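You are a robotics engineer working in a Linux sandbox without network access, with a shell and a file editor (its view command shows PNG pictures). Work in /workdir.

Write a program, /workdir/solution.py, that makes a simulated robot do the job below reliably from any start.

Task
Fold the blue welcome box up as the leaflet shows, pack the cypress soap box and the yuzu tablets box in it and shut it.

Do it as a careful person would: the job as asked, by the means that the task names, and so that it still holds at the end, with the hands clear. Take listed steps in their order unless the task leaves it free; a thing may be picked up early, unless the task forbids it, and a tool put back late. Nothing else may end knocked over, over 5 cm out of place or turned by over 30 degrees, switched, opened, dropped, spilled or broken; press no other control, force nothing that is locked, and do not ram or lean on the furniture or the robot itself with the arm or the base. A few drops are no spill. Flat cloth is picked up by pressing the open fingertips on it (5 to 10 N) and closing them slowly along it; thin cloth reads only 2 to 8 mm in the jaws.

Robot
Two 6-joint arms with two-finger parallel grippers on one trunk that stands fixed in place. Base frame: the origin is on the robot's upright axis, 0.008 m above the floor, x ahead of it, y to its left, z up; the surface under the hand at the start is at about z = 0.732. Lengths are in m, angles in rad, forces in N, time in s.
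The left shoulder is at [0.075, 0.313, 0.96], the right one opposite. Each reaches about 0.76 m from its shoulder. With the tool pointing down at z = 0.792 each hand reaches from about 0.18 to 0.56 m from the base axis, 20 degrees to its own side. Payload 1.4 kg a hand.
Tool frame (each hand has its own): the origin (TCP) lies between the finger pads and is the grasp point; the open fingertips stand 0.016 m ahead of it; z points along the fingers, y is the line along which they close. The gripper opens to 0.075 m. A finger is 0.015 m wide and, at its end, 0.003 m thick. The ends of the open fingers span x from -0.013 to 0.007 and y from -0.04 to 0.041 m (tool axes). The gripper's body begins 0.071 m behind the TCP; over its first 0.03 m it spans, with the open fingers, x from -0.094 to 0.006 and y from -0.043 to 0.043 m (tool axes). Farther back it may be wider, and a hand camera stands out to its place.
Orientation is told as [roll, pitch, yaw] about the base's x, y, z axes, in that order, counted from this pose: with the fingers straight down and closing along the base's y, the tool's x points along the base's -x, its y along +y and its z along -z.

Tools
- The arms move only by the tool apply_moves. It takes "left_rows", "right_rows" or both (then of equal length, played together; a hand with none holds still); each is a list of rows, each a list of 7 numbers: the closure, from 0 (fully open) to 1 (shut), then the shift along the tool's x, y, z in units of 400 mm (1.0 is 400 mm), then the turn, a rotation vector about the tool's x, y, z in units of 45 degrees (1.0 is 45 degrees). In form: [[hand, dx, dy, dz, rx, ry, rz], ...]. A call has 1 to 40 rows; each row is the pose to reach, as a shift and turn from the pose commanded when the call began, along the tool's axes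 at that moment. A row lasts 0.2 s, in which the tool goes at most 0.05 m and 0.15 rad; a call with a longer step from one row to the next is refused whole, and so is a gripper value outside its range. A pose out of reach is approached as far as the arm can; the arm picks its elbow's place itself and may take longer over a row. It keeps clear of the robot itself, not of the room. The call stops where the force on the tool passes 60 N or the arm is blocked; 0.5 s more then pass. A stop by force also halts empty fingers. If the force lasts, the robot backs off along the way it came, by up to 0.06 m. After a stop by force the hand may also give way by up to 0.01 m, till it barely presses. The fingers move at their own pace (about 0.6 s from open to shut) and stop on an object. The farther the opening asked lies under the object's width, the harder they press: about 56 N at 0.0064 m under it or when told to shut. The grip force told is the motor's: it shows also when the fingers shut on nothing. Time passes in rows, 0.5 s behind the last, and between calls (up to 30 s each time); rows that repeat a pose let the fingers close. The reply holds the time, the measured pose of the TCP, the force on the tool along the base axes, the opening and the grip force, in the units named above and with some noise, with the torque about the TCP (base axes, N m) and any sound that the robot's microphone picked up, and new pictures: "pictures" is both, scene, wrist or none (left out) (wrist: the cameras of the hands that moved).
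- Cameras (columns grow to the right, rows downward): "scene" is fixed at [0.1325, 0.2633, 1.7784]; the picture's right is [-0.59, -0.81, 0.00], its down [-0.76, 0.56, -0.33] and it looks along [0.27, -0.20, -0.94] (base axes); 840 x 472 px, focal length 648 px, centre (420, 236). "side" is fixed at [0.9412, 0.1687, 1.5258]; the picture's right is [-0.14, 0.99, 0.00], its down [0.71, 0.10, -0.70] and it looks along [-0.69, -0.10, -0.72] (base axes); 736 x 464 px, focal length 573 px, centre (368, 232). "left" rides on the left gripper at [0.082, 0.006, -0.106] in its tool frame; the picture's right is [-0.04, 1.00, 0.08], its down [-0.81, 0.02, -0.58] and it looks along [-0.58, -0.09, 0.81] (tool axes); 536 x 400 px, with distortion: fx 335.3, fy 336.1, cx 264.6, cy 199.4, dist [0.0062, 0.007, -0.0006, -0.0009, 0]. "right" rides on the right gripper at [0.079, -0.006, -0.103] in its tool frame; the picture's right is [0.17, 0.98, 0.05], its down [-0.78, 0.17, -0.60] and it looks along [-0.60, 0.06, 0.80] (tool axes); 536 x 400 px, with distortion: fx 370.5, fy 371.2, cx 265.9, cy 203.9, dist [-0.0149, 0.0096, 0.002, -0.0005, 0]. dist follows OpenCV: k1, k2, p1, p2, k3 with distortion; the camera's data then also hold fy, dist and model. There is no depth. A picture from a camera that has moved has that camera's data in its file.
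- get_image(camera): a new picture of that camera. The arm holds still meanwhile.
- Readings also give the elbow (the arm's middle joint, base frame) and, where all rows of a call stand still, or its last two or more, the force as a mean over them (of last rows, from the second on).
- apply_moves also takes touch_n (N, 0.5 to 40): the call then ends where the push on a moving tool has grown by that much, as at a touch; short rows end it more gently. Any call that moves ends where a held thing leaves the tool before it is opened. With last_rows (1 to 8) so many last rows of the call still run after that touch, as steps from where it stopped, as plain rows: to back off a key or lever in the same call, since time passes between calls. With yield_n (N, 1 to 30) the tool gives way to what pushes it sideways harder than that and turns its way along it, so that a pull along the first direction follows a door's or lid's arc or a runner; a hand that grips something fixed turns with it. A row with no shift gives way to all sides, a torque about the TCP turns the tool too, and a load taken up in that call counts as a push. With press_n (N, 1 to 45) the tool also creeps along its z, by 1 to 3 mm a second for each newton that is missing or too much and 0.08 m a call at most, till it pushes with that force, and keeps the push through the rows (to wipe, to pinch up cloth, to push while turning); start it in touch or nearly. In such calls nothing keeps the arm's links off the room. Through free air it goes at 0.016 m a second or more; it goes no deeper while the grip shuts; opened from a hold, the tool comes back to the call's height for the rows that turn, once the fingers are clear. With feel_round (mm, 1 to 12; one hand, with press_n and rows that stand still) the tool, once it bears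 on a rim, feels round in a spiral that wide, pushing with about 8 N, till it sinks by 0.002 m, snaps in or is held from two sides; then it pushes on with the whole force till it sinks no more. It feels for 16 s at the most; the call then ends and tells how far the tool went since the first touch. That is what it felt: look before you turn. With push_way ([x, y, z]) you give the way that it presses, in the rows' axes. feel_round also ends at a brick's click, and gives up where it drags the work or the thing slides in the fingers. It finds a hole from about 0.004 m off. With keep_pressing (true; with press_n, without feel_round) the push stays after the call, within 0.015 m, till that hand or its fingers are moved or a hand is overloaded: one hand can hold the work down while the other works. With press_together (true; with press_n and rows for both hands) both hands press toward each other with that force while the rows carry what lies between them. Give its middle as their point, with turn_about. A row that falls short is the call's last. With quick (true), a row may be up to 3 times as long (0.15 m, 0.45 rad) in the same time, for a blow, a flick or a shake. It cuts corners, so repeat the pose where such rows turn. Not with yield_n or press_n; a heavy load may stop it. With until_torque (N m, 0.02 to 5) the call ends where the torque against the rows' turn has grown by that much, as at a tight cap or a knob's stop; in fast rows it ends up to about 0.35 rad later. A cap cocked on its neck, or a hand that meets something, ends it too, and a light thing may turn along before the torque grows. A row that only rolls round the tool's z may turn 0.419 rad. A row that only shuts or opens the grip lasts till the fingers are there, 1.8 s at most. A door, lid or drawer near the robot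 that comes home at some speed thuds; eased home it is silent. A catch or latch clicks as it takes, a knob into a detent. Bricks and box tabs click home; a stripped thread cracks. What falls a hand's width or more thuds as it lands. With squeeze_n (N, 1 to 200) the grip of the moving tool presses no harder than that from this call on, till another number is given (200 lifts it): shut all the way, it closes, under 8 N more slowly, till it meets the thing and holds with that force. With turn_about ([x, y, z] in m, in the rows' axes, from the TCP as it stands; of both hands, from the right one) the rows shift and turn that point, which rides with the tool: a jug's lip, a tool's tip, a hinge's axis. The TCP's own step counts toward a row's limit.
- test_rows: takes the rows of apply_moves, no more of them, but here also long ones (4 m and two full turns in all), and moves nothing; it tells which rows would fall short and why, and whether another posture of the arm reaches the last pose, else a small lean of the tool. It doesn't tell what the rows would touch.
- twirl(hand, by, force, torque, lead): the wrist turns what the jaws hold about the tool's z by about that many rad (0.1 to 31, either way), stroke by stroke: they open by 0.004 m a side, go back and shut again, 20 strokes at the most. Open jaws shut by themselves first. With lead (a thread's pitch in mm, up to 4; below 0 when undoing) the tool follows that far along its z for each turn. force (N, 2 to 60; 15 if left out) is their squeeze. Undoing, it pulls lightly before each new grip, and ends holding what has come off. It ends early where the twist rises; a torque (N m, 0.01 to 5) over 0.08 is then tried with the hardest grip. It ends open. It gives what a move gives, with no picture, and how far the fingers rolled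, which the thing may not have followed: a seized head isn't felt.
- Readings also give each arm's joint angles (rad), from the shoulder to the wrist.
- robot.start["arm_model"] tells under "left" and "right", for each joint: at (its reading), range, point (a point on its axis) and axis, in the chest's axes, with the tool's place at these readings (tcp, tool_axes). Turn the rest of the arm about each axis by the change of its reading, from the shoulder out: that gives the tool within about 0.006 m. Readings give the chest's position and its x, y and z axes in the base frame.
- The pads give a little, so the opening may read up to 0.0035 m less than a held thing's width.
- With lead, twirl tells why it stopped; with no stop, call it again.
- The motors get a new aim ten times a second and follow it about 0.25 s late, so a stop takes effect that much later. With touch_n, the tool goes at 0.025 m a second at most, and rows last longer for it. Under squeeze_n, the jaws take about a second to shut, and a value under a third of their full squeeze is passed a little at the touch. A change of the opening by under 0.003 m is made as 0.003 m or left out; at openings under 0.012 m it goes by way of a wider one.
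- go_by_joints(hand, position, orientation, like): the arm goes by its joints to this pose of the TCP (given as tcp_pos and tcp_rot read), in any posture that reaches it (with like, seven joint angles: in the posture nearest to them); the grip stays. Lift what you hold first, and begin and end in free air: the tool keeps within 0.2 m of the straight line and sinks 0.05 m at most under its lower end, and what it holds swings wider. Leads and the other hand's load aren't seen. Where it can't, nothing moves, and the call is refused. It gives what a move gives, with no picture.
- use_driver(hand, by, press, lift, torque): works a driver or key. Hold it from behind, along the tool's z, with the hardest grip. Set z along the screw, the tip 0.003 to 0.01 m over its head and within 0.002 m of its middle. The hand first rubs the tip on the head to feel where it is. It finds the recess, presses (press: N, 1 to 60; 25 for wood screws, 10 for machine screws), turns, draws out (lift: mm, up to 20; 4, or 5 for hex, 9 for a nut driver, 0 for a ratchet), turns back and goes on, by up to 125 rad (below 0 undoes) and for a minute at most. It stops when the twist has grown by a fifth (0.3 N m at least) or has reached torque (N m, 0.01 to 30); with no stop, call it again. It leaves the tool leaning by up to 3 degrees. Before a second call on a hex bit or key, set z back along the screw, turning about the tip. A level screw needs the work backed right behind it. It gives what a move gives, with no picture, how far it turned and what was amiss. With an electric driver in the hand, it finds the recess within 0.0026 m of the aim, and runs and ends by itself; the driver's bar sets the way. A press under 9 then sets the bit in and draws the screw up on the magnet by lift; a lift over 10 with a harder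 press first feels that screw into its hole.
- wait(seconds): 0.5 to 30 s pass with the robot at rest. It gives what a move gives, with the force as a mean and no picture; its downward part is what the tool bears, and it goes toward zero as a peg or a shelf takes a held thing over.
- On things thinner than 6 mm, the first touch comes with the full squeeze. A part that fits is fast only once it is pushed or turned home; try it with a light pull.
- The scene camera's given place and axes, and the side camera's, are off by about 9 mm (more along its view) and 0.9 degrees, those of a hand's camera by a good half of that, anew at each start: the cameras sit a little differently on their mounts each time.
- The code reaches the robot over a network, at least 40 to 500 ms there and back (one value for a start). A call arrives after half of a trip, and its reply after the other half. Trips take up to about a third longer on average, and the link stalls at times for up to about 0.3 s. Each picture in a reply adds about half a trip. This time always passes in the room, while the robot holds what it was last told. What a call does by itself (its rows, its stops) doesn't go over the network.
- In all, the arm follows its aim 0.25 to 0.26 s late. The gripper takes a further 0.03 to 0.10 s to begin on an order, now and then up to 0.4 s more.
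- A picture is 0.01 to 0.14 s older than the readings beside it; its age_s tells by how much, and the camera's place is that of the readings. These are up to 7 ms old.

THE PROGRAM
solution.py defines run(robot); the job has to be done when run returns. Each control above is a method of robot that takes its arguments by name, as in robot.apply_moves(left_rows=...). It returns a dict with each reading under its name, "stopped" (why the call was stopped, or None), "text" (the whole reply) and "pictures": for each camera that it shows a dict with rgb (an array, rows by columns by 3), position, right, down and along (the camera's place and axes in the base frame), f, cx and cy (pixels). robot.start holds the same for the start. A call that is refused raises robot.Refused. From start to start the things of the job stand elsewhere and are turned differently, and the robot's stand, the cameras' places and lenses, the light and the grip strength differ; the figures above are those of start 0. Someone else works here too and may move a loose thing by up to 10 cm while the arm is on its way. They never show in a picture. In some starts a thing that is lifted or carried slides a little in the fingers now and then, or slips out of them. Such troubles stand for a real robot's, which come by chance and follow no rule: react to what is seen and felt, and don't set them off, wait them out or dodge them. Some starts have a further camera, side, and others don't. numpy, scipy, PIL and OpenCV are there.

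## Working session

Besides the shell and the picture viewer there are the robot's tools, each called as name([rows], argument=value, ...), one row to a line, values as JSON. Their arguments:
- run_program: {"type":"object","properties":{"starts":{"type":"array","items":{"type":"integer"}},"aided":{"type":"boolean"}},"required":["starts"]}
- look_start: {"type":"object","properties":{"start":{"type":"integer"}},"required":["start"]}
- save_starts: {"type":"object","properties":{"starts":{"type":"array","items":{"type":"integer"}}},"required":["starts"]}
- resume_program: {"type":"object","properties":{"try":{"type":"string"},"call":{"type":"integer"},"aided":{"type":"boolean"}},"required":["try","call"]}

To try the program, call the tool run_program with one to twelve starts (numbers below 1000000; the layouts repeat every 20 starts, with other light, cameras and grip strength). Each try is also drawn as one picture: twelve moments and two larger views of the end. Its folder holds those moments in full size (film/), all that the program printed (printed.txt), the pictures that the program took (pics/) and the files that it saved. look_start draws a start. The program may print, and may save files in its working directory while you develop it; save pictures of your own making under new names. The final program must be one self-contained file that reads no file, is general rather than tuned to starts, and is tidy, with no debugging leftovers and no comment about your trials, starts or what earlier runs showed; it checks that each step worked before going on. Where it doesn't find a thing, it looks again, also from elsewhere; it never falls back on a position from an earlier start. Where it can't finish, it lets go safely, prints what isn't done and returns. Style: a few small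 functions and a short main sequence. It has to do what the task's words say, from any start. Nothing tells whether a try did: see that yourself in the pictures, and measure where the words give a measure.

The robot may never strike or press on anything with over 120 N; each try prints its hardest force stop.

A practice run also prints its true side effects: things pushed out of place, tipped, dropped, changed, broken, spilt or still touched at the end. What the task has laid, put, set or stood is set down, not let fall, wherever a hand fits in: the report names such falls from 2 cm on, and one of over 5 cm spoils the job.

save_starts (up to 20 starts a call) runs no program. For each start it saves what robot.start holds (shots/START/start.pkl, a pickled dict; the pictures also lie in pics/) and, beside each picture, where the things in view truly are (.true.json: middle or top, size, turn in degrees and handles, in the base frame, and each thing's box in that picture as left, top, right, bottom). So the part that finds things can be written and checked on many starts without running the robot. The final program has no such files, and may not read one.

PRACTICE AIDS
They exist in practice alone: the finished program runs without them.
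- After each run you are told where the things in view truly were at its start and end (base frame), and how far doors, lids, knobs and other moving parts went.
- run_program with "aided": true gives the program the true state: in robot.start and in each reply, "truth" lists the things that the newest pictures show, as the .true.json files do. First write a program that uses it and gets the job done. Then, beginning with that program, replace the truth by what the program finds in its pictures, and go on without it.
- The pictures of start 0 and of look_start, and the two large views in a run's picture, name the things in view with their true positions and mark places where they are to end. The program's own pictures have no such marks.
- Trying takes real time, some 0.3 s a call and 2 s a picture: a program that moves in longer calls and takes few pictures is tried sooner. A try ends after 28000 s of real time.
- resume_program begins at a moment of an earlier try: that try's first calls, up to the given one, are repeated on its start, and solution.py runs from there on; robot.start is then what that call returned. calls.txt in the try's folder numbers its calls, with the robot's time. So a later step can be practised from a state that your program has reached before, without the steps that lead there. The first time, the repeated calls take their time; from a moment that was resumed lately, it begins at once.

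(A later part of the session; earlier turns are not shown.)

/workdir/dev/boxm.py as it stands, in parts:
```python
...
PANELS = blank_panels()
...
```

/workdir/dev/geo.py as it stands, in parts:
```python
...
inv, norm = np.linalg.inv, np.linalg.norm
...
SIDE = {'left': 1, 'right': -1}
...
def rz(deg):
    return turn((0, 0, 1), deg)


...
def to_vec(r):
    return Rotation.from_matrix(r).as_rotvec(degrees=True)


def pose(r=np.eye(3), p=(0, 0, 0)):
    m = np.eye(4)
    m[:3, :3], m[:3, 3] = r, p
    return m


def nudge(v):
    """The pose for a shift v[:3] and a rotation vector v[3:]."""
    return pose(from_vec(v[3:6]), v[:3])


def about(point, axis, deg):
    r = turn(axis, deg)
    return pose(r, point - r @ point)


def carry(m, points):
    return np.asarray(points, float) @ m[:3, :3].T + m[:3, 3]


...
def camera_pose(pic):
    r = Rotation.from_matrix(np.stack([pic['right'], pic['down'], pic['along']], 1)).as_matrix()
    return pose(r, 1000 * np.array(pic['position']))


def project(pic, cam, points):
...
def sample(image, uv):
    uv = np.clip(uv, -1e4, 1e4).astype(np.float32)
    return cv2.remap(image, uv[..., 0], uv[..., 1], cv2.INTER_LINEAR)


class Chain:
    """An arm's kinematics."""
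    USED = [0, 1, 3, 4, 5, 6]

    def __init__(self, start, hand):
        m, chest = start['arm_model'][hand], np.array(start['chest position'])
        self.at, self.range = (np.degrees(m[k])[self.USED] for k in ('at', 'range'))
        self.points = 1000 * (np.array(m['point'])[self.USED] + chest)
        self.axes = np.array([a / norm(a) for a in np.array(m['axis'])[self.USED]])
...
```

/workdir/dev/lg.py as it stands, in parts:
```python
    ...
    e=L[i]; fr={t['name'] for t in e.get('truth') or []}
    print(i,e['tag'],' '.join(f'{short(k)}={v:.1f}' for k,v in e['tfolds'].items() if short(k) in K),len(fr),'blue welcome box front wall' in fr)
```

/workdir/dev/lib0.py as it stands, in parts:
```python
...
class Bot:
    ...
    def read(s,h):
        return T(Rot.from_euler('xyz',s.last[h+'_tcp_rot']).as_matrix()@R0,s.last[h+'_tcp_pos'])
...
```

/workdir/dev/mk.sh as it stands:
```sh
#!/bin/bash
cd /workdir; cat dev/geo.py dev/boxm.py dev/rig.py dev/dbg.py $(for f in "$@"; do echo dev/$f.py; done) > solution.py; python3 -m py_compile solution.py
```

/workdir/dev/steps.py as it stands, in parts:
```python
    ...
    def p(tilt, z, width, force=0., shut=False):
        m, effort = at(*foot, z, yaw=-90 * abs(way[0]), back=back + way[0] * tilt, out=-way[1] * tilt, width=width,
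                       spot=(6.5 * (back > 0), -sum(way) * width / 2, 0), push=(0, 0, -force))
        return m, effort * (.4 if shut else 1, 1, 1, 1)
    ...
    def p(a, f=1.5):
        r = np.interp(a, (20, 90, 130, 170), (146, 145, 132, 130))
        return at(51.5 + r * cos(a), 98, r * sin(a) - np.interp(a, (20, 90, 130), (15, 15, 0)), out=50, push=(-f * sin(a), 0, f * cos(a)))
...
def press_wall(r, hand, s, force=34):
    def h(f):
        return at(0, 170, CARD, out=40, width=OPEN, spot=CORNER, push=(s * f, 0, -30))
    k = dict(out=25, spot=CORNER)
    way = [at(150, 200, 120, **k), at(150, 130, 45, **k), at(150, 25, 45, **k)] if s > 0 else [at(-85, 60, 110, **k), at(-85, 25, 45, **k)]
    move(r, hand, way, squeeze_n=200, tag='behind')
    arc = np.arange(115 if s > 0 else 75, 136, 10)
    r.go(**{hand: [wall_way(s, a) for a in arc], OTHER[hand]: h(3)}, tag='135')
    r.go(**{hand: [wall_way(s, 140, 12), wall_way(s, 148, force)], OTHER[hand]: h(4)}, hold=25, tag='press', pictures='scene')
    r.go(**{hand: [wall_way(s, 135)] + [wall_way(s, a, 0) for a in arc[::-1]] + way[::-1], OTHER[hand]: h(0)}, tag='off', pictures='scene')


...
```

```bash
cd /workdir
python3 - <<'E'
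import json,glob,pickle
exec(open('dev/geo.py').read()); exec(open('dev/boxm.py').read())
O=[]
for k in range(20):
    T={}
    for f in glob.glob(f'shots/{k}/pics/*.true.json'):
        d=json.load(open(f)); d=d if isinstance(d,list) else d.get('things',d)
        for t in d: T[t['name']]=t
    im=np.full((240,390,3),255,np.uint8); P=lambda p:np.round(np.stack([195-p[:,1]*.29,255-p[:,0]*.29],1)).astype(np.int32)
    b=T['blue welcome box']; B=pose(rz(b['yaw']+90),1000*np.array(b['centre']))
    for v in PANELS.values(): cv2.fillPoly(im,[P(carry(B,v[3]))],(240,190,150))
    for n,v in PANELS.items():
        if n not in('lid','tuck') and 'wing' not in n: cv2.polylines(im,[P(v[3]+[380,0,0])],True,(0,0,200))
    for n,t in T.items():
        if n.startswith('blue welcome box') or 'size' not in t or 'centre' not in t: continue
        s=500*np.array(t['size']); c=carry(pose(rz(t['yaw']),1000*np.array(t['centre'])),np.array([[1,1,0],[1,-1,0],[-1,-1,0],[-1,1,0]])*s)
        cv2.polylines(im,[P(c)],True,(0,140,0) if 'box' in n and 'leaf' not in n else (0,0,0),1)
    cv2.putText(im,str(k),(3,16),0,.6,0,1); cv2.rectangle(im,(0,0),(389,239),(150,150,150)); O.append(im)
    L=T.get('welcome box leaflet'); A=np.vstack([carry(B,v[3]) for v in PANELS.values()])
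    S=pickle.load(open(f'shots/{k}/start.pkl','rb')); 
    if L:
        n=rz(L['yaw']+90)[:,0]; foot=1000*np.array(L['centre'])-n*500*L['size'][1]; x0=foot[0]+foot[1]*n[1]/n[0]
        print(k,B[:2,3],b['yaw']+90,'maxx',round(A[:,0].max()),'foot@y0',round(x0),'yaw',L['yaw']+90,'y',round(foot[1]),L['size'],'gap',round(((foot-A)@n).min()),np.round(S['pictures']['scene']['position'],2),'side' in S['pictures'],[n for n in T if 'box' not in n])
cv2.imwrite('v/m.png',np.vstack([np.hstack(O[i:i+4]) for i in range(0,20,4)]))
E
```

```text
11 [294. 115.] 5.0 maxx 559 foot@y0 554 yaw -1.0 y 245 [0.42, 0.193, 0.265] gap -3 [ 0.06 -0.12  1.81] True []
```

View /workdir/v/m.png

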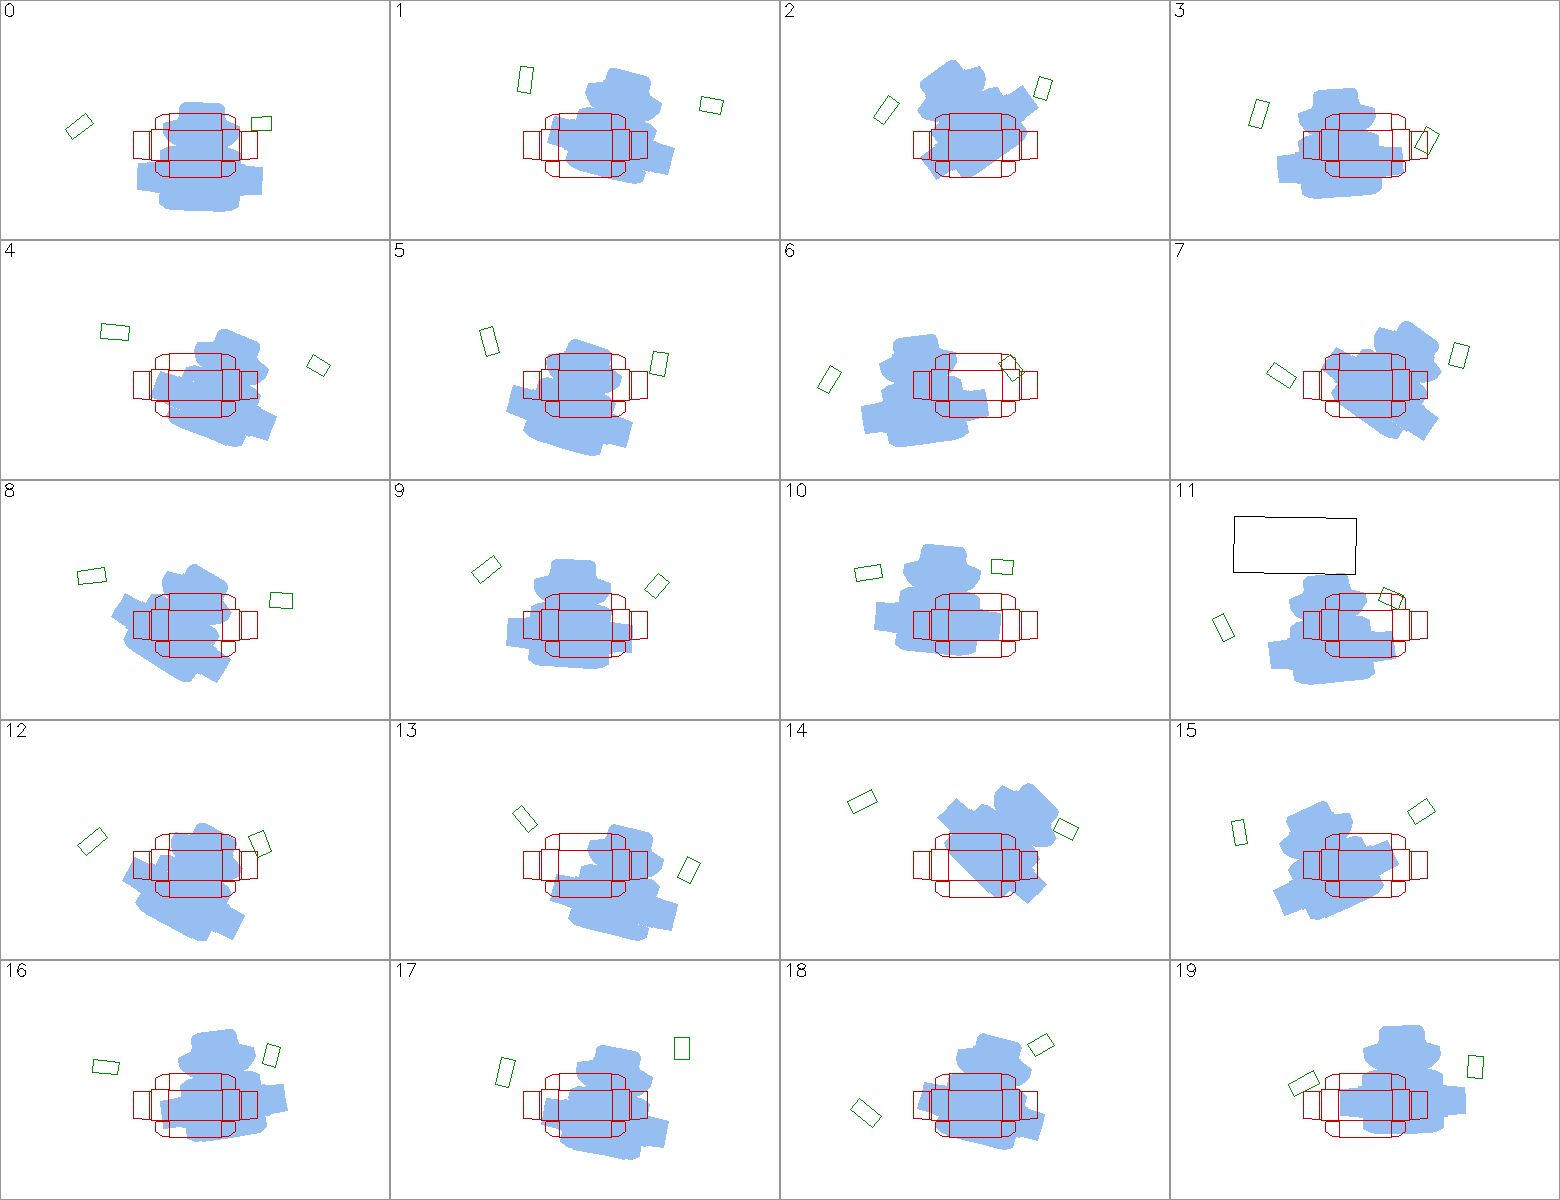

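```bash
cd /workdir && python3 - <<'E'
import json,glob,pickle
exec(open('dev/geo.py').read()); exec(open('dev/boxm.py').read())
O=[]
for k in range(20):
    S=pickle.load(open(f'shots/{k}/start.pkl','rb')); p=S['pictures']['scene']
    d=json.load(open(f'shots/{k}/pics/000_scene.true.json')); d=d if isinstance(d,list) else d.get('things',d)
    z=[t for t in d if t['name'].startswith('blue welcome box') and 'centre' in t][0]['centre'][2]*1000
    U,V=np.meshgrid(np.arange(390),np.arange(240)); G=np.stack([(255-V)/.29,(195-U)/.29,U*0+z],-1)
    im=sample(p['rgb'],project(p,camera_pose(p),G))[:,:,::-1].copy(); im=(255*(im/255)**.7).astype(np.uint8)
    P=lambda p:np.round(np.stack([195-p[:,1]*.29,255-p[:,0]*.29],1)).astype(np.int32)
    cv2.polylines(im,[P(PANELS['floor'][3]+[380,0,0])],True,(0,0,255))
    cv2.putText(im,f"{k} {np.round(p['position'],2)} {'side' in S['pictures']}",(3,236),0,.45,(0,255,255),1); O.append(im)
cv2.imwrite('v/m.png',np.vstack([np.hstack(O[i:i+4]) for i in range(0,20,4)]))
E
```

```text
(no output)
```

View /workdir/v/m.png

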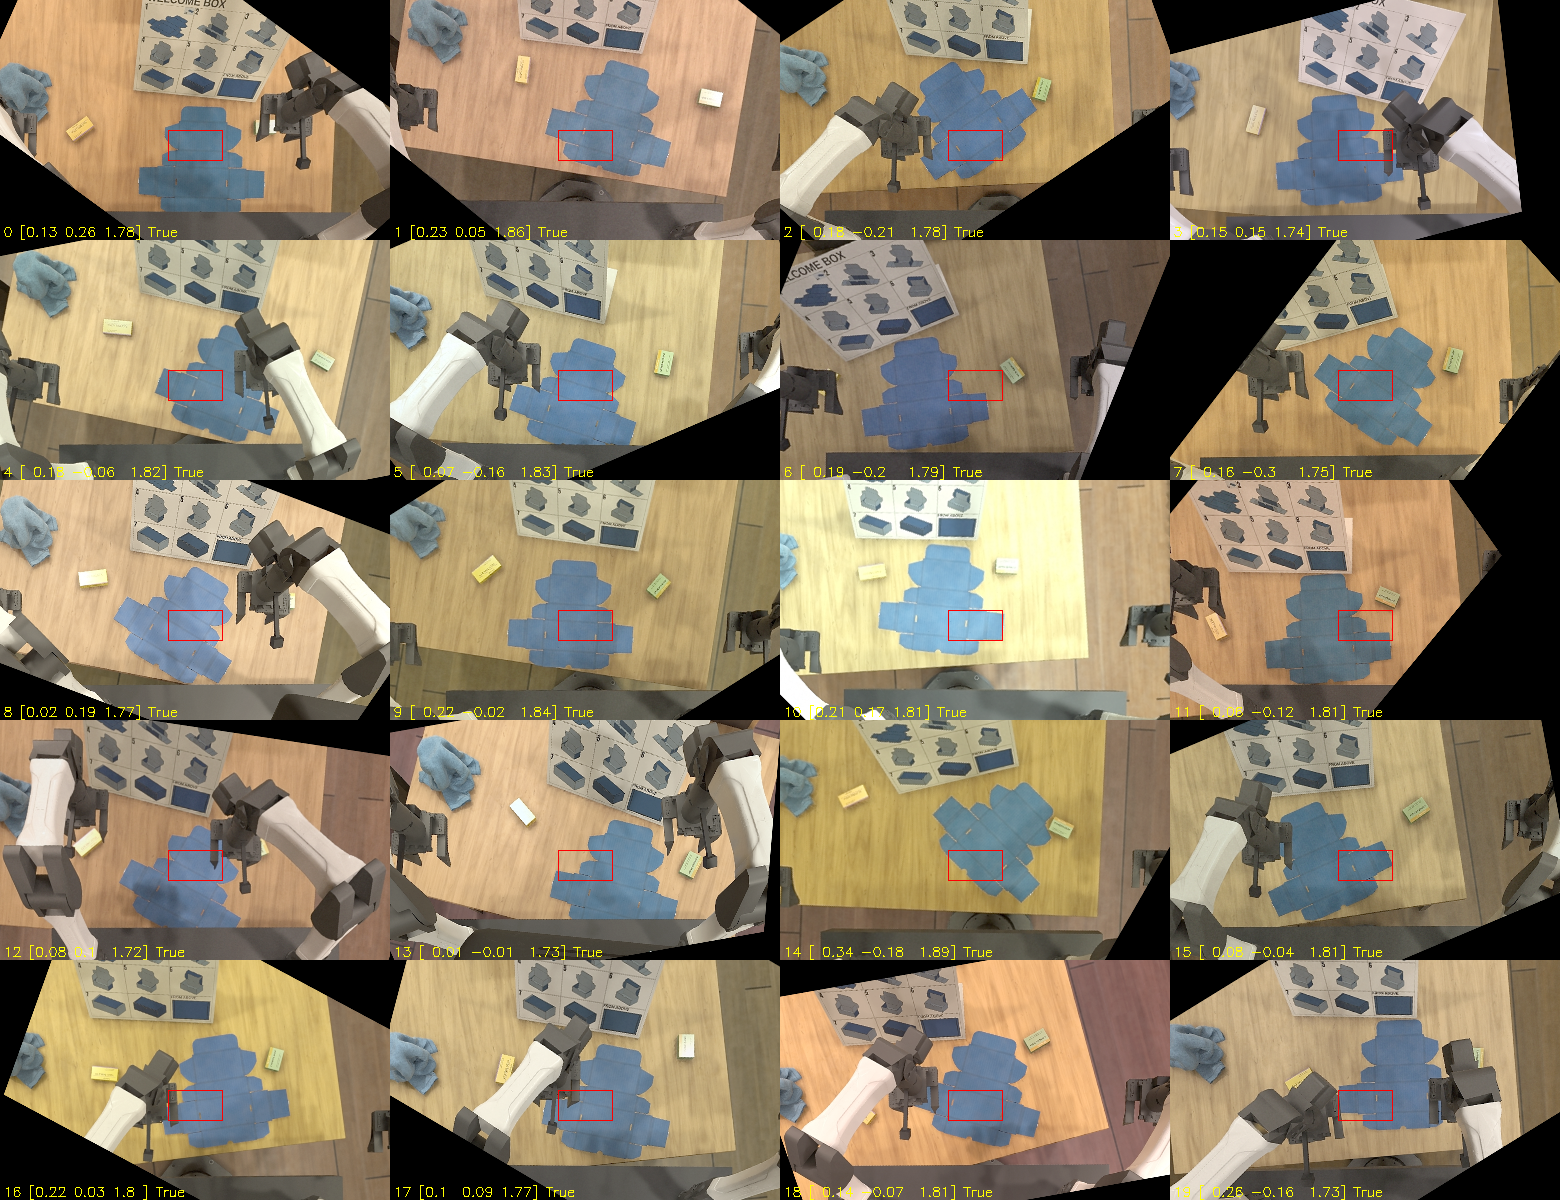

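```bash
cd /workdir && python3 - <<'E'
import pickle,cv2,numpy as np
O=[]
for run,i,c,box in (('045',8,'left',(130,0,400,200)),('040',7,'right',(0,0,536,400)),('040',14,'left',(0,0,536,400)),('040',1,'side',None),('040',1,'scene',None),('045',20,'scene',None)):
    L=pickle.load(open(f'runs/{run}_start9/log.pkl','rb'))
    e=[e for e in L[i:i+2] if c in e['pictures']]
    if not e: print('no',run,i,c); continue
    e=e[0]; p=e['pictures'][c]; a=p['rgb'][:,:,::-1]
    if box is None:
        exec(open('dev/geo.py').read()); u,v=project(p,camera_pose(p),[[385,0,830]])[0].astype(int); box=(u-120,v-90,u+120,v+90)
    a=a[box[1]:box[3],box[0]:box[2]]; O.append(cv2.resize((255*(a/255)**.75).astype(np.uint8),(536,400),interpolation=cv2.INTER_CUBIC))
while len(O)%3: O.append(O[0]*0)
cv2.imwrite('v/m.png',np.vstack([np.hstack(O[i:i+3]) for i in range(0,len(O),3)]))
E
```

```text
no 040 1 side
```

View /workdir/v/m.png

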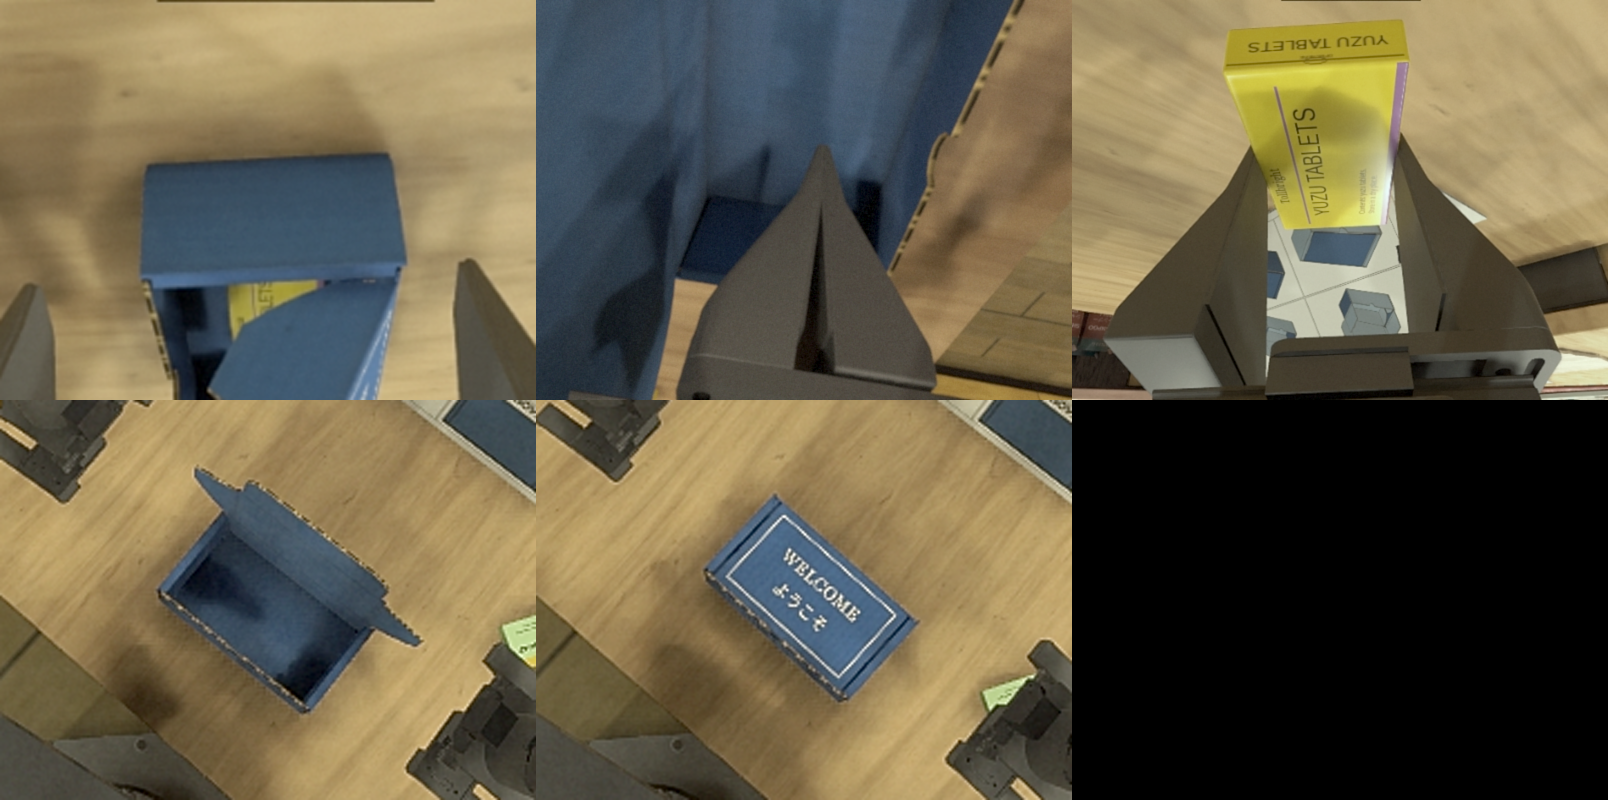

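```bash
mkdir -p /workdir/src && cd /workdir
python3 - <<'E'
s=open('dev/geo.py').read()
s=s[:s.index('class Chain')].rstrip()+'\n'
s='''"""Folds the mailer box, packs the two small boxes in it and shuts it.

Lengths are in mm, angles in degrees, forces in N; poses are 4x4 matrices. The box frame lies on the table under the
middle of the box's floor, with x toward the lid. Moves are written for the left hand and mirrored for the right.
"""
'''+s
open('src/a_geo.py','w').write(s+'''

def solve(residuals, sigma, tolerance, rounds=3):
    """Robust least squares with a prior of zero +- sigma: the parameters and their information matrix."""
    x, prior = np.zeros(len(sigma)), np.diag(np.power(sigma, -2.))
    for _ in range(rounds):
        r = residuals(x)
        j = np.stack([(residuals(x + .01 * e) - r) / .01 for e in np.eye(len(x))], 1)
        weighted = j.T / (1 + (r / tolerance) ** 2)
        information = weighted @ j + prior
        x = x - np.linalg.solve(information, weighted @ r + prior @ x)
    return x, information
''')
E
cat > src/b_box.py <<'E'


# ---------------------------------------------------------------- the box's shape

CARD = 3.


def cut_blank():
    """name: (parent, a point on the crease, the crease's axis, outline) for each panel of the flat blank."""
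    def both(half):
        return half + [(x, -y) for x, y in half[::-1]]

    tuck = [(209, 77.3), (238, 77.3), (246.5, 76), (254.5, 70.8), (259.6, 62.7), (260.9, 54)]
    ear = [(54.8, 90), (54.8, 134.7), (57.8, 137.7), (91.7, 137.7), (106, 113.2), (107.9, 90)]
    wing = [(111.2, 82.2), (117.6, 99.8), (128.1, 112.1), (140, 121.9), (155, 131.1), (185.9, 131.1), (202.4, 82.2)]
    panels = {'floor': (None, (0, 0, 1), both([(-51.5, 93.2), (51.5, 93.2)])),
              'front': ('floor', (0, 1, 0), both([(-51.5, 90), (-109.4, 90)])),
              'back': ('floor', (0, -1, 0), both([(51.5, 90), (109.5, 90)])),
              'lid': ('back', (0, -1, 0), both([(109.5, 82.2), (209, 82.2)])),
              'tuck': ('lid', (0, -1, 0), both(tuck))}
    for hand, s in SIDE.items():
        for name, parent, outline in (
                ('front ear', 'front', [(-x, y) for x, y in ear]), ('back ear', 'back', ear), ('wing', 'lid', wing),
                ('outer', 'floor', [(-52.8, 93.2), (-52.8, 151.4), (52.8, 151.4), (52.8, 93.2)]),
                ('top', hand + ' outer', [(-49, 151.4), (-49, 158.1), (49, 158.1), (49, 151.4)]),
                ('inner', hand + ' top', [(-48.8, 158.1), (-46, 214.6), (46, 214.6), (48.8, 158.1)])):
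            panels[f'{hand} {name}'] = (parent, (s, 0, 0), [(x, s * y) for x, y in outline])
    return {name: (parent, np.r_[outline[0], 0.], axis, np.c_[outline, np.zeros(len(outline))])
            for name, (parent, axis, outline) in panels.items()}


PANELS = cut_blank()


def card_surfaces():
    """The planes that bound the panels (plane, blue or not, panel) and points on their rims (point, tangent, panel)."""
    planes, rims = [], []
    for n, (name, (_, _, _, outline)) in enumerate(PANELS.items()):
        creases = [(p, axis) for other, (parent, p, axis, _) in PANELS.items() if name in (other, parent)]
        planes += [(0, 0, s, -CARD / 2, 1, n) for s in (1, -1)]
        for a, b in zip(outline, np.roll(outline, 1, 0)):
            along = (b - a) / norm(b - a)
            out = np.cross(along, (0, 0, 1))
            out *= np.sign(out @ (a - outline.mean(0)))
            planes.append((*out, -out @ a, any(norm(np.cross([a - p, b - p], axis)) < .1 for p, axis in creases), n))
            rims += [(*p[:2], s * CARD / 2, *along, n) for s in (1, -1)
                     for p in np.linspace(a, b, int(norm(b - a) / 5) + 2)[1:-1]]
    planes, rims = np.array(planes), np.array(rims)
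    return planes[:, :4], planes[:, 4] > 0, planes[:, 5].astype(int), rims[:, :3], rims[:, 3:6], rims[:, 6].astype(int)


PLANES, PLANE_BLUE, PLANE_PANEL, RIM, RIM_ALONG, RIM_PANEL = card_surfaces()


def panel_poses(folds):
    """Each panel's pose in the box frame at these angles of the creases."""
    poses = {None: pose(p=(0, 0, CARD / 2))}
    for name, (parent, point, axis, _) in PANELS.items():
        poses[name] = poses[parent] @ about(point, axis, folds[name]) if folds.get(name) else poses[parent]
    return {name: poses[name] for name in PANELS}


def outlines(place, folds):
    return [carry(place @ m, PANELS[name][3]) for name, m in panel_poses(folds).items()]


def rim_points(folds, which, ahead=0.):
    m = np.array(list(panel_poses(folds).values()))[RIM_PANEL[which]]
    return np.einsum('nij,nj->ni', m[:, :3, :3], RIM[which] + ahead * RIM_ALONG[which]) + m[:, :3, 3]


def meets_blue(folds, eye, rays):
    """Whether each ray first meets a blue face of the card, and not a brown cut edge or nothing."""
    planes = np.einsum('ni,nij->nj', PLANES, inv(list(panel_poses(folds).values()))[PLANE_PANEL])
    slope = (planes[:, :3] @ rays.T).astype(np.float32) + 1e-9
    depth = -(planes @ np.r_[eye, 1]).astype(np.float32)[:, None] / slope
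    nearest, blue = np.full(len(rays), np.inf), np.zeros(len(rays), bool)
    for n in range(len(PANELS)):
        own = PLANE_PANEL == n
        entries = np.where(slope[own] < 0, depth[own], 0)
        entry = entries.max(0)
        hit = entry < np.minimum(nearest, np.where(slope[own] > 0, depth[own], np.inf).min(0))
        nearest[hit], blue[hit] = entry[hit], PLANE_BLUE[own][entries[:, hit].argmax(0)]
    return blue
E
cat > src/c_see.py <<'E'


# ---------------------------------------------------------------- seeing

CELL = 2.
MAP = np.stack(np.meshgrid(np.arange(-100, 900, CELL), np.arange(-700, 700, CELL), 0., indexing='ij'), -1)[:, :, 0]


def cells(points):
    """Where points lie in MAP, as OpenCV's columns and rows."""
    return np.round((points - MAP[0, 0])[:, 1::-1] / CELL).astype(np.int32)


class View:
    """A picture and the pose of its camera."""

    def __init__(self, pic, camera):
        self.pic, self.camera = pic, camera
        rgb = pic['rgb'].astype(np.float32)
        soft = cv2.GaussianBlur(rgb, (0, 0), .7)
        self.tint = rgb[..., 2] - rgb[..., 0]
        self.blue = np.clip((soft[..., 2] - soft[..., 0]) / (soft.sum(2) + 30) / .12, -1, 1)

    def borders(self, camera, folds, which=np.arange(len(RIM))):
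        """The rim points at which blue should end, their pixels and the outward normals there."""
        points, ahead = rim_points(folds, which), rim_points(folds, which, 1.)
        rays = points - camera[:3, 3]
        aside = np.cross(rays, ahead - points)
        aside *= (.5 / self.pic['f'] * norm(rays, axis=1) / (norm(aside, axis=1) + 1e-9))[:, None]
        inner, outer = meets_blue(folds, camera[:3, 3], np.r_[rays - aside, rays + aside]).reshape(2, -1)
        uv, on, off = project(self.pic, camera, [points, ahead, points + aside * (1. * inner - outer)[:, None]])
        normals = (on - uv)[:, ::-1] * (1, -1)
        normals *= (np.sign(((off - uv) * normals).sum(1)) / (norm(normals, axis=1) + 1e-9))[:, None]
        keep = (inner != outer) & (uv > 6).all(1) & (uv < np.subtract(self.blue.shape[::-1], 7)).all(1)
        return which[keep], uv[keep], normals[keep]

    def edges(self, camera, folds, reach):
        """Like borders, but with the pixels at which blue does end, looked for within reach."""
        which, uv, normals = self.borders(camera, folds)
        if not len(which):
            return which, uv, normals
        steps = np.arange(-reach - 2.5, reach + 2.6, .5)
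        lines, along = uv[:, None] + steps[:, None] * normals[:, None], normals[:, None, ::-1] * (1, -1)
        tint, blue = (sum(sample(m, lines + k * along) for k in (-1, 0, 1)) / 3 for m in (self.tint, self.blue))
        drop = tint[:, 2:-6] - tint[:, 6:-2]
        ends = (blue[:, :-8] > .6) & (np.minimum(blue[:, 6:-2], blue[:, 8:]) < .2)
        i, k = np.arange(len(uv)), np.argmax((drop * ends)[:, 1:-1], 1) + 1
        a, b, c = drop[i, k - 1], drop[i, k], drop[i, k + 1]
        offset = steps[k + 4] + .25 * (a - c) / np.minimum(a - 2 * b + c, -1e-3)
        found = ends[i, k] & (b >= np.maximum(a, c)) & (b > 8)
        return which[found], (uv + offset[:, None] * normals)[found], normals[found]

    def support(self, place, folds, name):
        """How well the picture bears out one panel's borders."""
        _, uv, normals = self.borders(inv(place) @ self.camera, folds, np.flatnonzero(RIM_PANEL == list(PANELS).index(name)))
        if not len(uv):
            return 0.
        inner, outer = sample(self.blue, np.array([uv - 1.8 * normals, uv + 1.2 * normals]))
        return np.clip(np.maximum(inner, 0) - np.maximum(outer, 0), -1, 1).sum() - .15 * len(uv)

    def from_above(self, image, height):
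        """An image of this view, laid out on MAP at that height."""
        return sample(image, project(self.pic, self.camera, MAP + (0, 0, height)))


def fit_edges(views, model, sigma, reaches):
    """Fits x so that model(x), each view's camera in the box frame and the folds, explains the edges seen.

    Gives x, its information matrix and the number of rim points that agree."""
    x = np.zeros(len(sigma))
    for reach in reaches:
        cameras, folds = model(x)
        found = [view.edges(camera, folds, reach) for view, camera in zip(views, cameras)]

        def misses(y):
            cameras, folds = model(y)
            return np.concatenate([((project(view.pic, camera, rim_points(folds, which)) - uv) * normals).sum(1)
                                   for view, camera, (which, uv, normals) in zip(views, cameras, found)])

        x, information = solve(misses, sigma, reach / 4, x)
    return x, information, np.sum(np.abs(misses(x)) < .8)


def search_box(view, place, folds, reach, turns):
    """The place near this one at which the box's silhouette covers the blue in the picture best, and how well."""
    half = int(300 / CELL)
    (column, row), = cells(place[None, :3, 3])
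    size = 2 * (half + int(reach / CELL)) + 1
    blue = cv2.getRectSubPix(view.from_above(view.blue, place[2, 3]), (size, size), (float(column), float(row)))
    eye, found = view.camera[:3, 3] - place[:3, 3], []
    for deg in turns:
        turned, shape = pose(rz(deg) @ place[:3, :3]), np.zeros((2 * half + 1,) * 2, np.float32)
        for p in outlines(turned, folds):
            shadow = eye + (p - eye) * eye[2] / (eye[2] - p[:, 2:])
            cv2.fillConvexPoly(shape, np.round(shadow[:, 1::-1] / CELL + half).astype(np.int32), 1)
        pattern = 2 * shape - cv2.dilate(shape, np.ones((17, 17)))
        _, score, _, at_cell = cv2.minMaxLoc(cv2.matchTemplate(blue, pattern, cv2.TM_CCORR))
        shift = CELL * (np.array(at_cell[::-1]) - int(reach / CELL))
        found.append((pose(p=place[:3, 3] + (*shift, 0)) @ turned, score / np.abs(pattern).sum()))
    return max(found, key=lambda f: f[1])


def fit_camera(view, place, spread):
    """The camera's pose over the flat blank and its information matrix, or None; its aim may be off by spread."""
    inside = np.zeros(MAP.shape[:2], np.uint8)
    for p in outlines(place, {}):
        cv2.fillConvexPoly(inside, cells(p), 1)
    signs = (2. * inside - cv2.dilate(inside, np.ones((21, 21))))[::4, ::4]
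    points, signs = MAP[::4, ::4][signs != 0] + (0, 0, place[2, 3] + CARD), signs[signs != 0]
    camera = view.camera
    for limit in (spread, spread / 4):
        tilts = np.linspace(-limit, limit, 11)
        camera = max((camera @ nudge((0, 0, 0, a, b, c)) for a in tilts for b in tilts for c in tilts[1::2]),
                     key=lambda m: sample(view.blue, project(view.pic, m, points[None]))[0] @ signs)
    camera = inv(place) @ camera
    x, information, count = fit_edges([view], lambda y: ([camera @ nudge(y)], {}), [15] * 3 + [3] * 3, (14, 9, 5, 3, 2))
    return (camera @ nudge(x), information) if count > 60 else None


def fit_box(views, place, folds, loose, reaches=(8, 4, 2, 2)):
    """The box's place and folds, from a guess at them; loose tells by how much which folds may be off."""
    def state(y):
        return place @ pose(rz(y[2]), (*y[:2], 0)), {**folds, **{k: folds[k] + d for k, d in zip(loose, y[3:])}}

    def model(y):
        moved, bent = state(y)
        return [inv(moved) @ view.camera for view in views], bent

    x, _, count = fit_edges(views, model, [10, 10, 5, *loose.values()], reaches)
    return *state(x), count
E
python3 - <<'E'
s=open('/workdir/src/a_geo.py').read()
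s=s.replace("def solve(residuals, sigma, tolerance, rounds=3):","def solve(residuals, sigma, tolerance, x):").replace("    x, prior = np.zeros(len(sigma)), np.diag(np.power(sigma, -2.))\n    for _ in range(rounds):","    prior = np.diag(np.power(sigma, -2.))\n    for _ in range(3):")
open('/workdir/src/a_geo.py','w').write(s)
E
cat > dev/pre.py <<'E'
import json,glob,pickle,time,sys,os
os.environ.setdefault('OMP_NUM_THREADS','1'); os.environ.setdefault('OPENBLAS_NUM_THREADS','1')
for _f in sorted(glob.glob('/workdir/src/*.py')): exec(compile(open(_f).read(),_f,'exec'))
np.set_printoptions(precision=1,suppress=True,linewidth=200)
def shot(k):
    T={}
    for f in glob.glob(f'/workdir/shots/{k}/pics/*.true.json'):
        d=json.load(open(f)); d=d if isinstance(d,list) else d.get('things',d)
        for t in d: T[t['name']]=t
    return pickle.load(open(f'/workdir/shots/{k}/start.pkl','rb')),T
def tplace(T):
    b=T['blue welcome box']; return pose(rz(b['yaw']+90),1000*np.array(b['centre'])-[0,0,1.5])
def xyw(m): return np.r_[m[:2,3],to_vec(m[:3,:3])[2]]
def short(k): return ''.join(w[0] for w in k.split()) if ' ' in k else k
def ints(v): return ','.join(str(int(round(x))) for x in v)
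def grid(O,n,path='/workdir/v/m.png'):
    O=list(O)
    while len(O)%n: O.append(O[0]*0)
    cv2.imwrite(path,np.vstack([np.hstack(O[i:i+n]) for i in range(0,len(O),n)]))
E
cat > dev/t.py <<'E'
exec(open('/workdir/dev/pre.py').read())
print(len(RIM),len(PLANES))
for k in range(20):
    S,T=shot(k); p=S['pictures']['scene']; v=View(p,camera_pose(p)); t=time.time()
    pl,sc=search_box(v,pose(p=(340,0,740)),{},260,np.arange(-180,180,5)); t1=time.time()
    pl,_,n=fit_box([v],pl,{},{}); t2=time.time()
    c=fit_camera(v,pl,.5); d=inv(v.camera)@pl@c[0]
    o=[]
    for cam,p in S['pictures'].items():
        f=cv2.GaussianBlur(p['rgb'].astype(np.float32),(0,0),1); c=(f[...,2]-f[...,0])/(f.sum(2)+30); m=cv2.erode((c>.04).astype(np.uint8),np.ones((7,7)))>0
        o.append(f"{cam} {100*np.percentile(c[m],25) if m.sum()>3000 else 0:.0f}/{100*np.median(c[(c<-.03)&(f.sum(2)>250)]):.0f}")
    print(k,round(sc,2),xyw(inv(tplace(T))@pl),n,d[:3,3],to_vec(d[:3,:3]),f'{t1-t:.1f} {t2-t1:.1f} {time.time()-t2:.1f}',*o)
E
python3 dev/t.py
```

```text
2046 124
0 0.87 [-14.8  -4.4   0.2] 418 [-0.6  0.6 -4.3] [ 0.1  0.  -0. ] 0.4 0.0 0.2 scene 15/-25 right 18/-22 left 8/-25 side 20/-21
1 0.89 [21.3 16.3 -0.9] 469 [-21.4 -22.9 -12.8] [-1.1  1.1 -0.2] 0.4 0.0 0.2 scene 12/-19 right 0/-19 left 6/-21 side 13/-19
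2 0.9 [-4.7  7.  -0.5] 243 [  2.8  -4.5 -13.8] [-0.1 -0.2  0.1] 0.4 0.0 0.2 scene 17/-25 right 14/-20 left 17/-24 side 14/-26
3 0.92 [-23.    5.1   0.2] 323 [-4.7 12.8 10.3] [0.7 0.3 0.1] 0.4 0.0 0.2 scene 18/-17 right 18/-21 left 10/-23 side 13/-22
4 0.72 [19.  -5.   0.6] 436 [  3.9 -16.8  -1.1] [-0.9 -0.2  0.1] 0.4 0.0 0.2 scene 15/-16 right 15/-20 left 0/-20 side 13/-20
5 0.84 [  6.2 -10.7  -0.8] 401 [ 3.7 -2.3  2.2] [-0.1 -0.2  0. ] 0.4 0.0 0.2 scene 18/-17 right 0/-21 left 14/-18 side 20/-16
6 0.89 [-11.3  -0.7  -0.2] 523 [-3.6  7.7  6.8] [ 0.4  0.2 -0.1] 0.4 0.0 0.2 scene 17/-15 right 0/-22 left 16/-21 side 16/-21
7 0.93 [-31.3   2.5   0.6] 563 [-16.6   0.9   3.1] [ 0.   0.9 -0.2] 0.4 0.0 0.2 scene 13/-26 right 13/-22 left 14/-21 side 12/-23
8 0.9 [-3.4 -8.5  0.4] 245 [  3.    0.7 -12.2] [ 0.1 -0.1  0. ] 0.4 0.0 0.2 scene 14/-17 right 14/-20 left 7/-19 side 15/-21
9 0.92 [-1.8 -1.8 -0.4] 519 [ 3.1 -4.4  6.8] [-0.2 -0.1  0. ] 0.4 0.0 0.2 scene 15/-20 right 0/-20 left 18/-18 side 16/-22
10 0.93 [  1.1 -12.   -0.6] 564 [ -2.4 -12.5  -4.7] [-0.6  0.2 -0.1] 0.4 0.0 0.2 scene 16/-15 right 0/-21 left 15/-16 side 18/-14
11 0.79 [-0.7 12.9 -0.7] 256 [-1.7 -6.2 -2.3] [-0.3  0.1  0. ] 0.4 0.0 0.2 scene 10/-26 right 0/-24 left 16/-26 side 11/-25
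12 0.74 [-14.7   5.4  -0.2] 291 [-10.2   0.1 -10.8] [ 0.   0.6 -0.1] 0.4 0.0 0.2 scene 14/-21 right 17/-23 left 12/-21 side 11/-20
13 0.81 [14.9  4.9  0.1] 124 [ -2.5 -10.1  19.5] [-0.6  0.2  0.1] 0.4 0.0 0.2 scene 16/-18 right 11/-19 left 0/-17 side 14/-19
14 0.91 [-9.3 17.3 -0.9] 552 [  3.3 -11.3  -1.4] [-0.5 -0.2  0. ] 0.4 0.0 0.2 scene 14/-22 right 0/-18 left 11/-25 side 15/-24
15 0.88 [ 2.3 19.2  0.2] 450 [-8.8 -3.2 -2.2] [-0.2  0.4 -0.1] 0.4 0.0 0.2 scene 16/-18 right 0/-18 left 16/-17 side 17/-18
16 0.91 [-21.2  -1.8   0.6] 188 [ 7.6 10.4 16.2] [ 0.4 -0.4  0.2] 0.4 0.0 0.2 scene 15/-25 right 16/-17 left 18/-22 side 17/-25
17 0.88 [ 2.1 -4.6  0.2] 299 [ 1.8  2.9 12.2] [ 0.1 -0.  -0.1] 0.4 0.0 0.2 scene 11/-18 right 19/-16 left 19/-21 side 18/-17
18 0.87 [ 5.  16.7  0.3] 450 [ 5.9 -5.   0.8] [-0.3 -0.3  0. ] 0.4 0.0 0.2 scene 15/-27 right 18/-20 left 16/-21 side 19/-21
19 0.75 [15.   4.7  1. ] 259 [ 14.1 -14.9  13.5] [-0.9 -0.9  0.5] 0.4 0.0 0.2 scene 15/-17 right 17/-18 left 19/-20 side 17/-18
```

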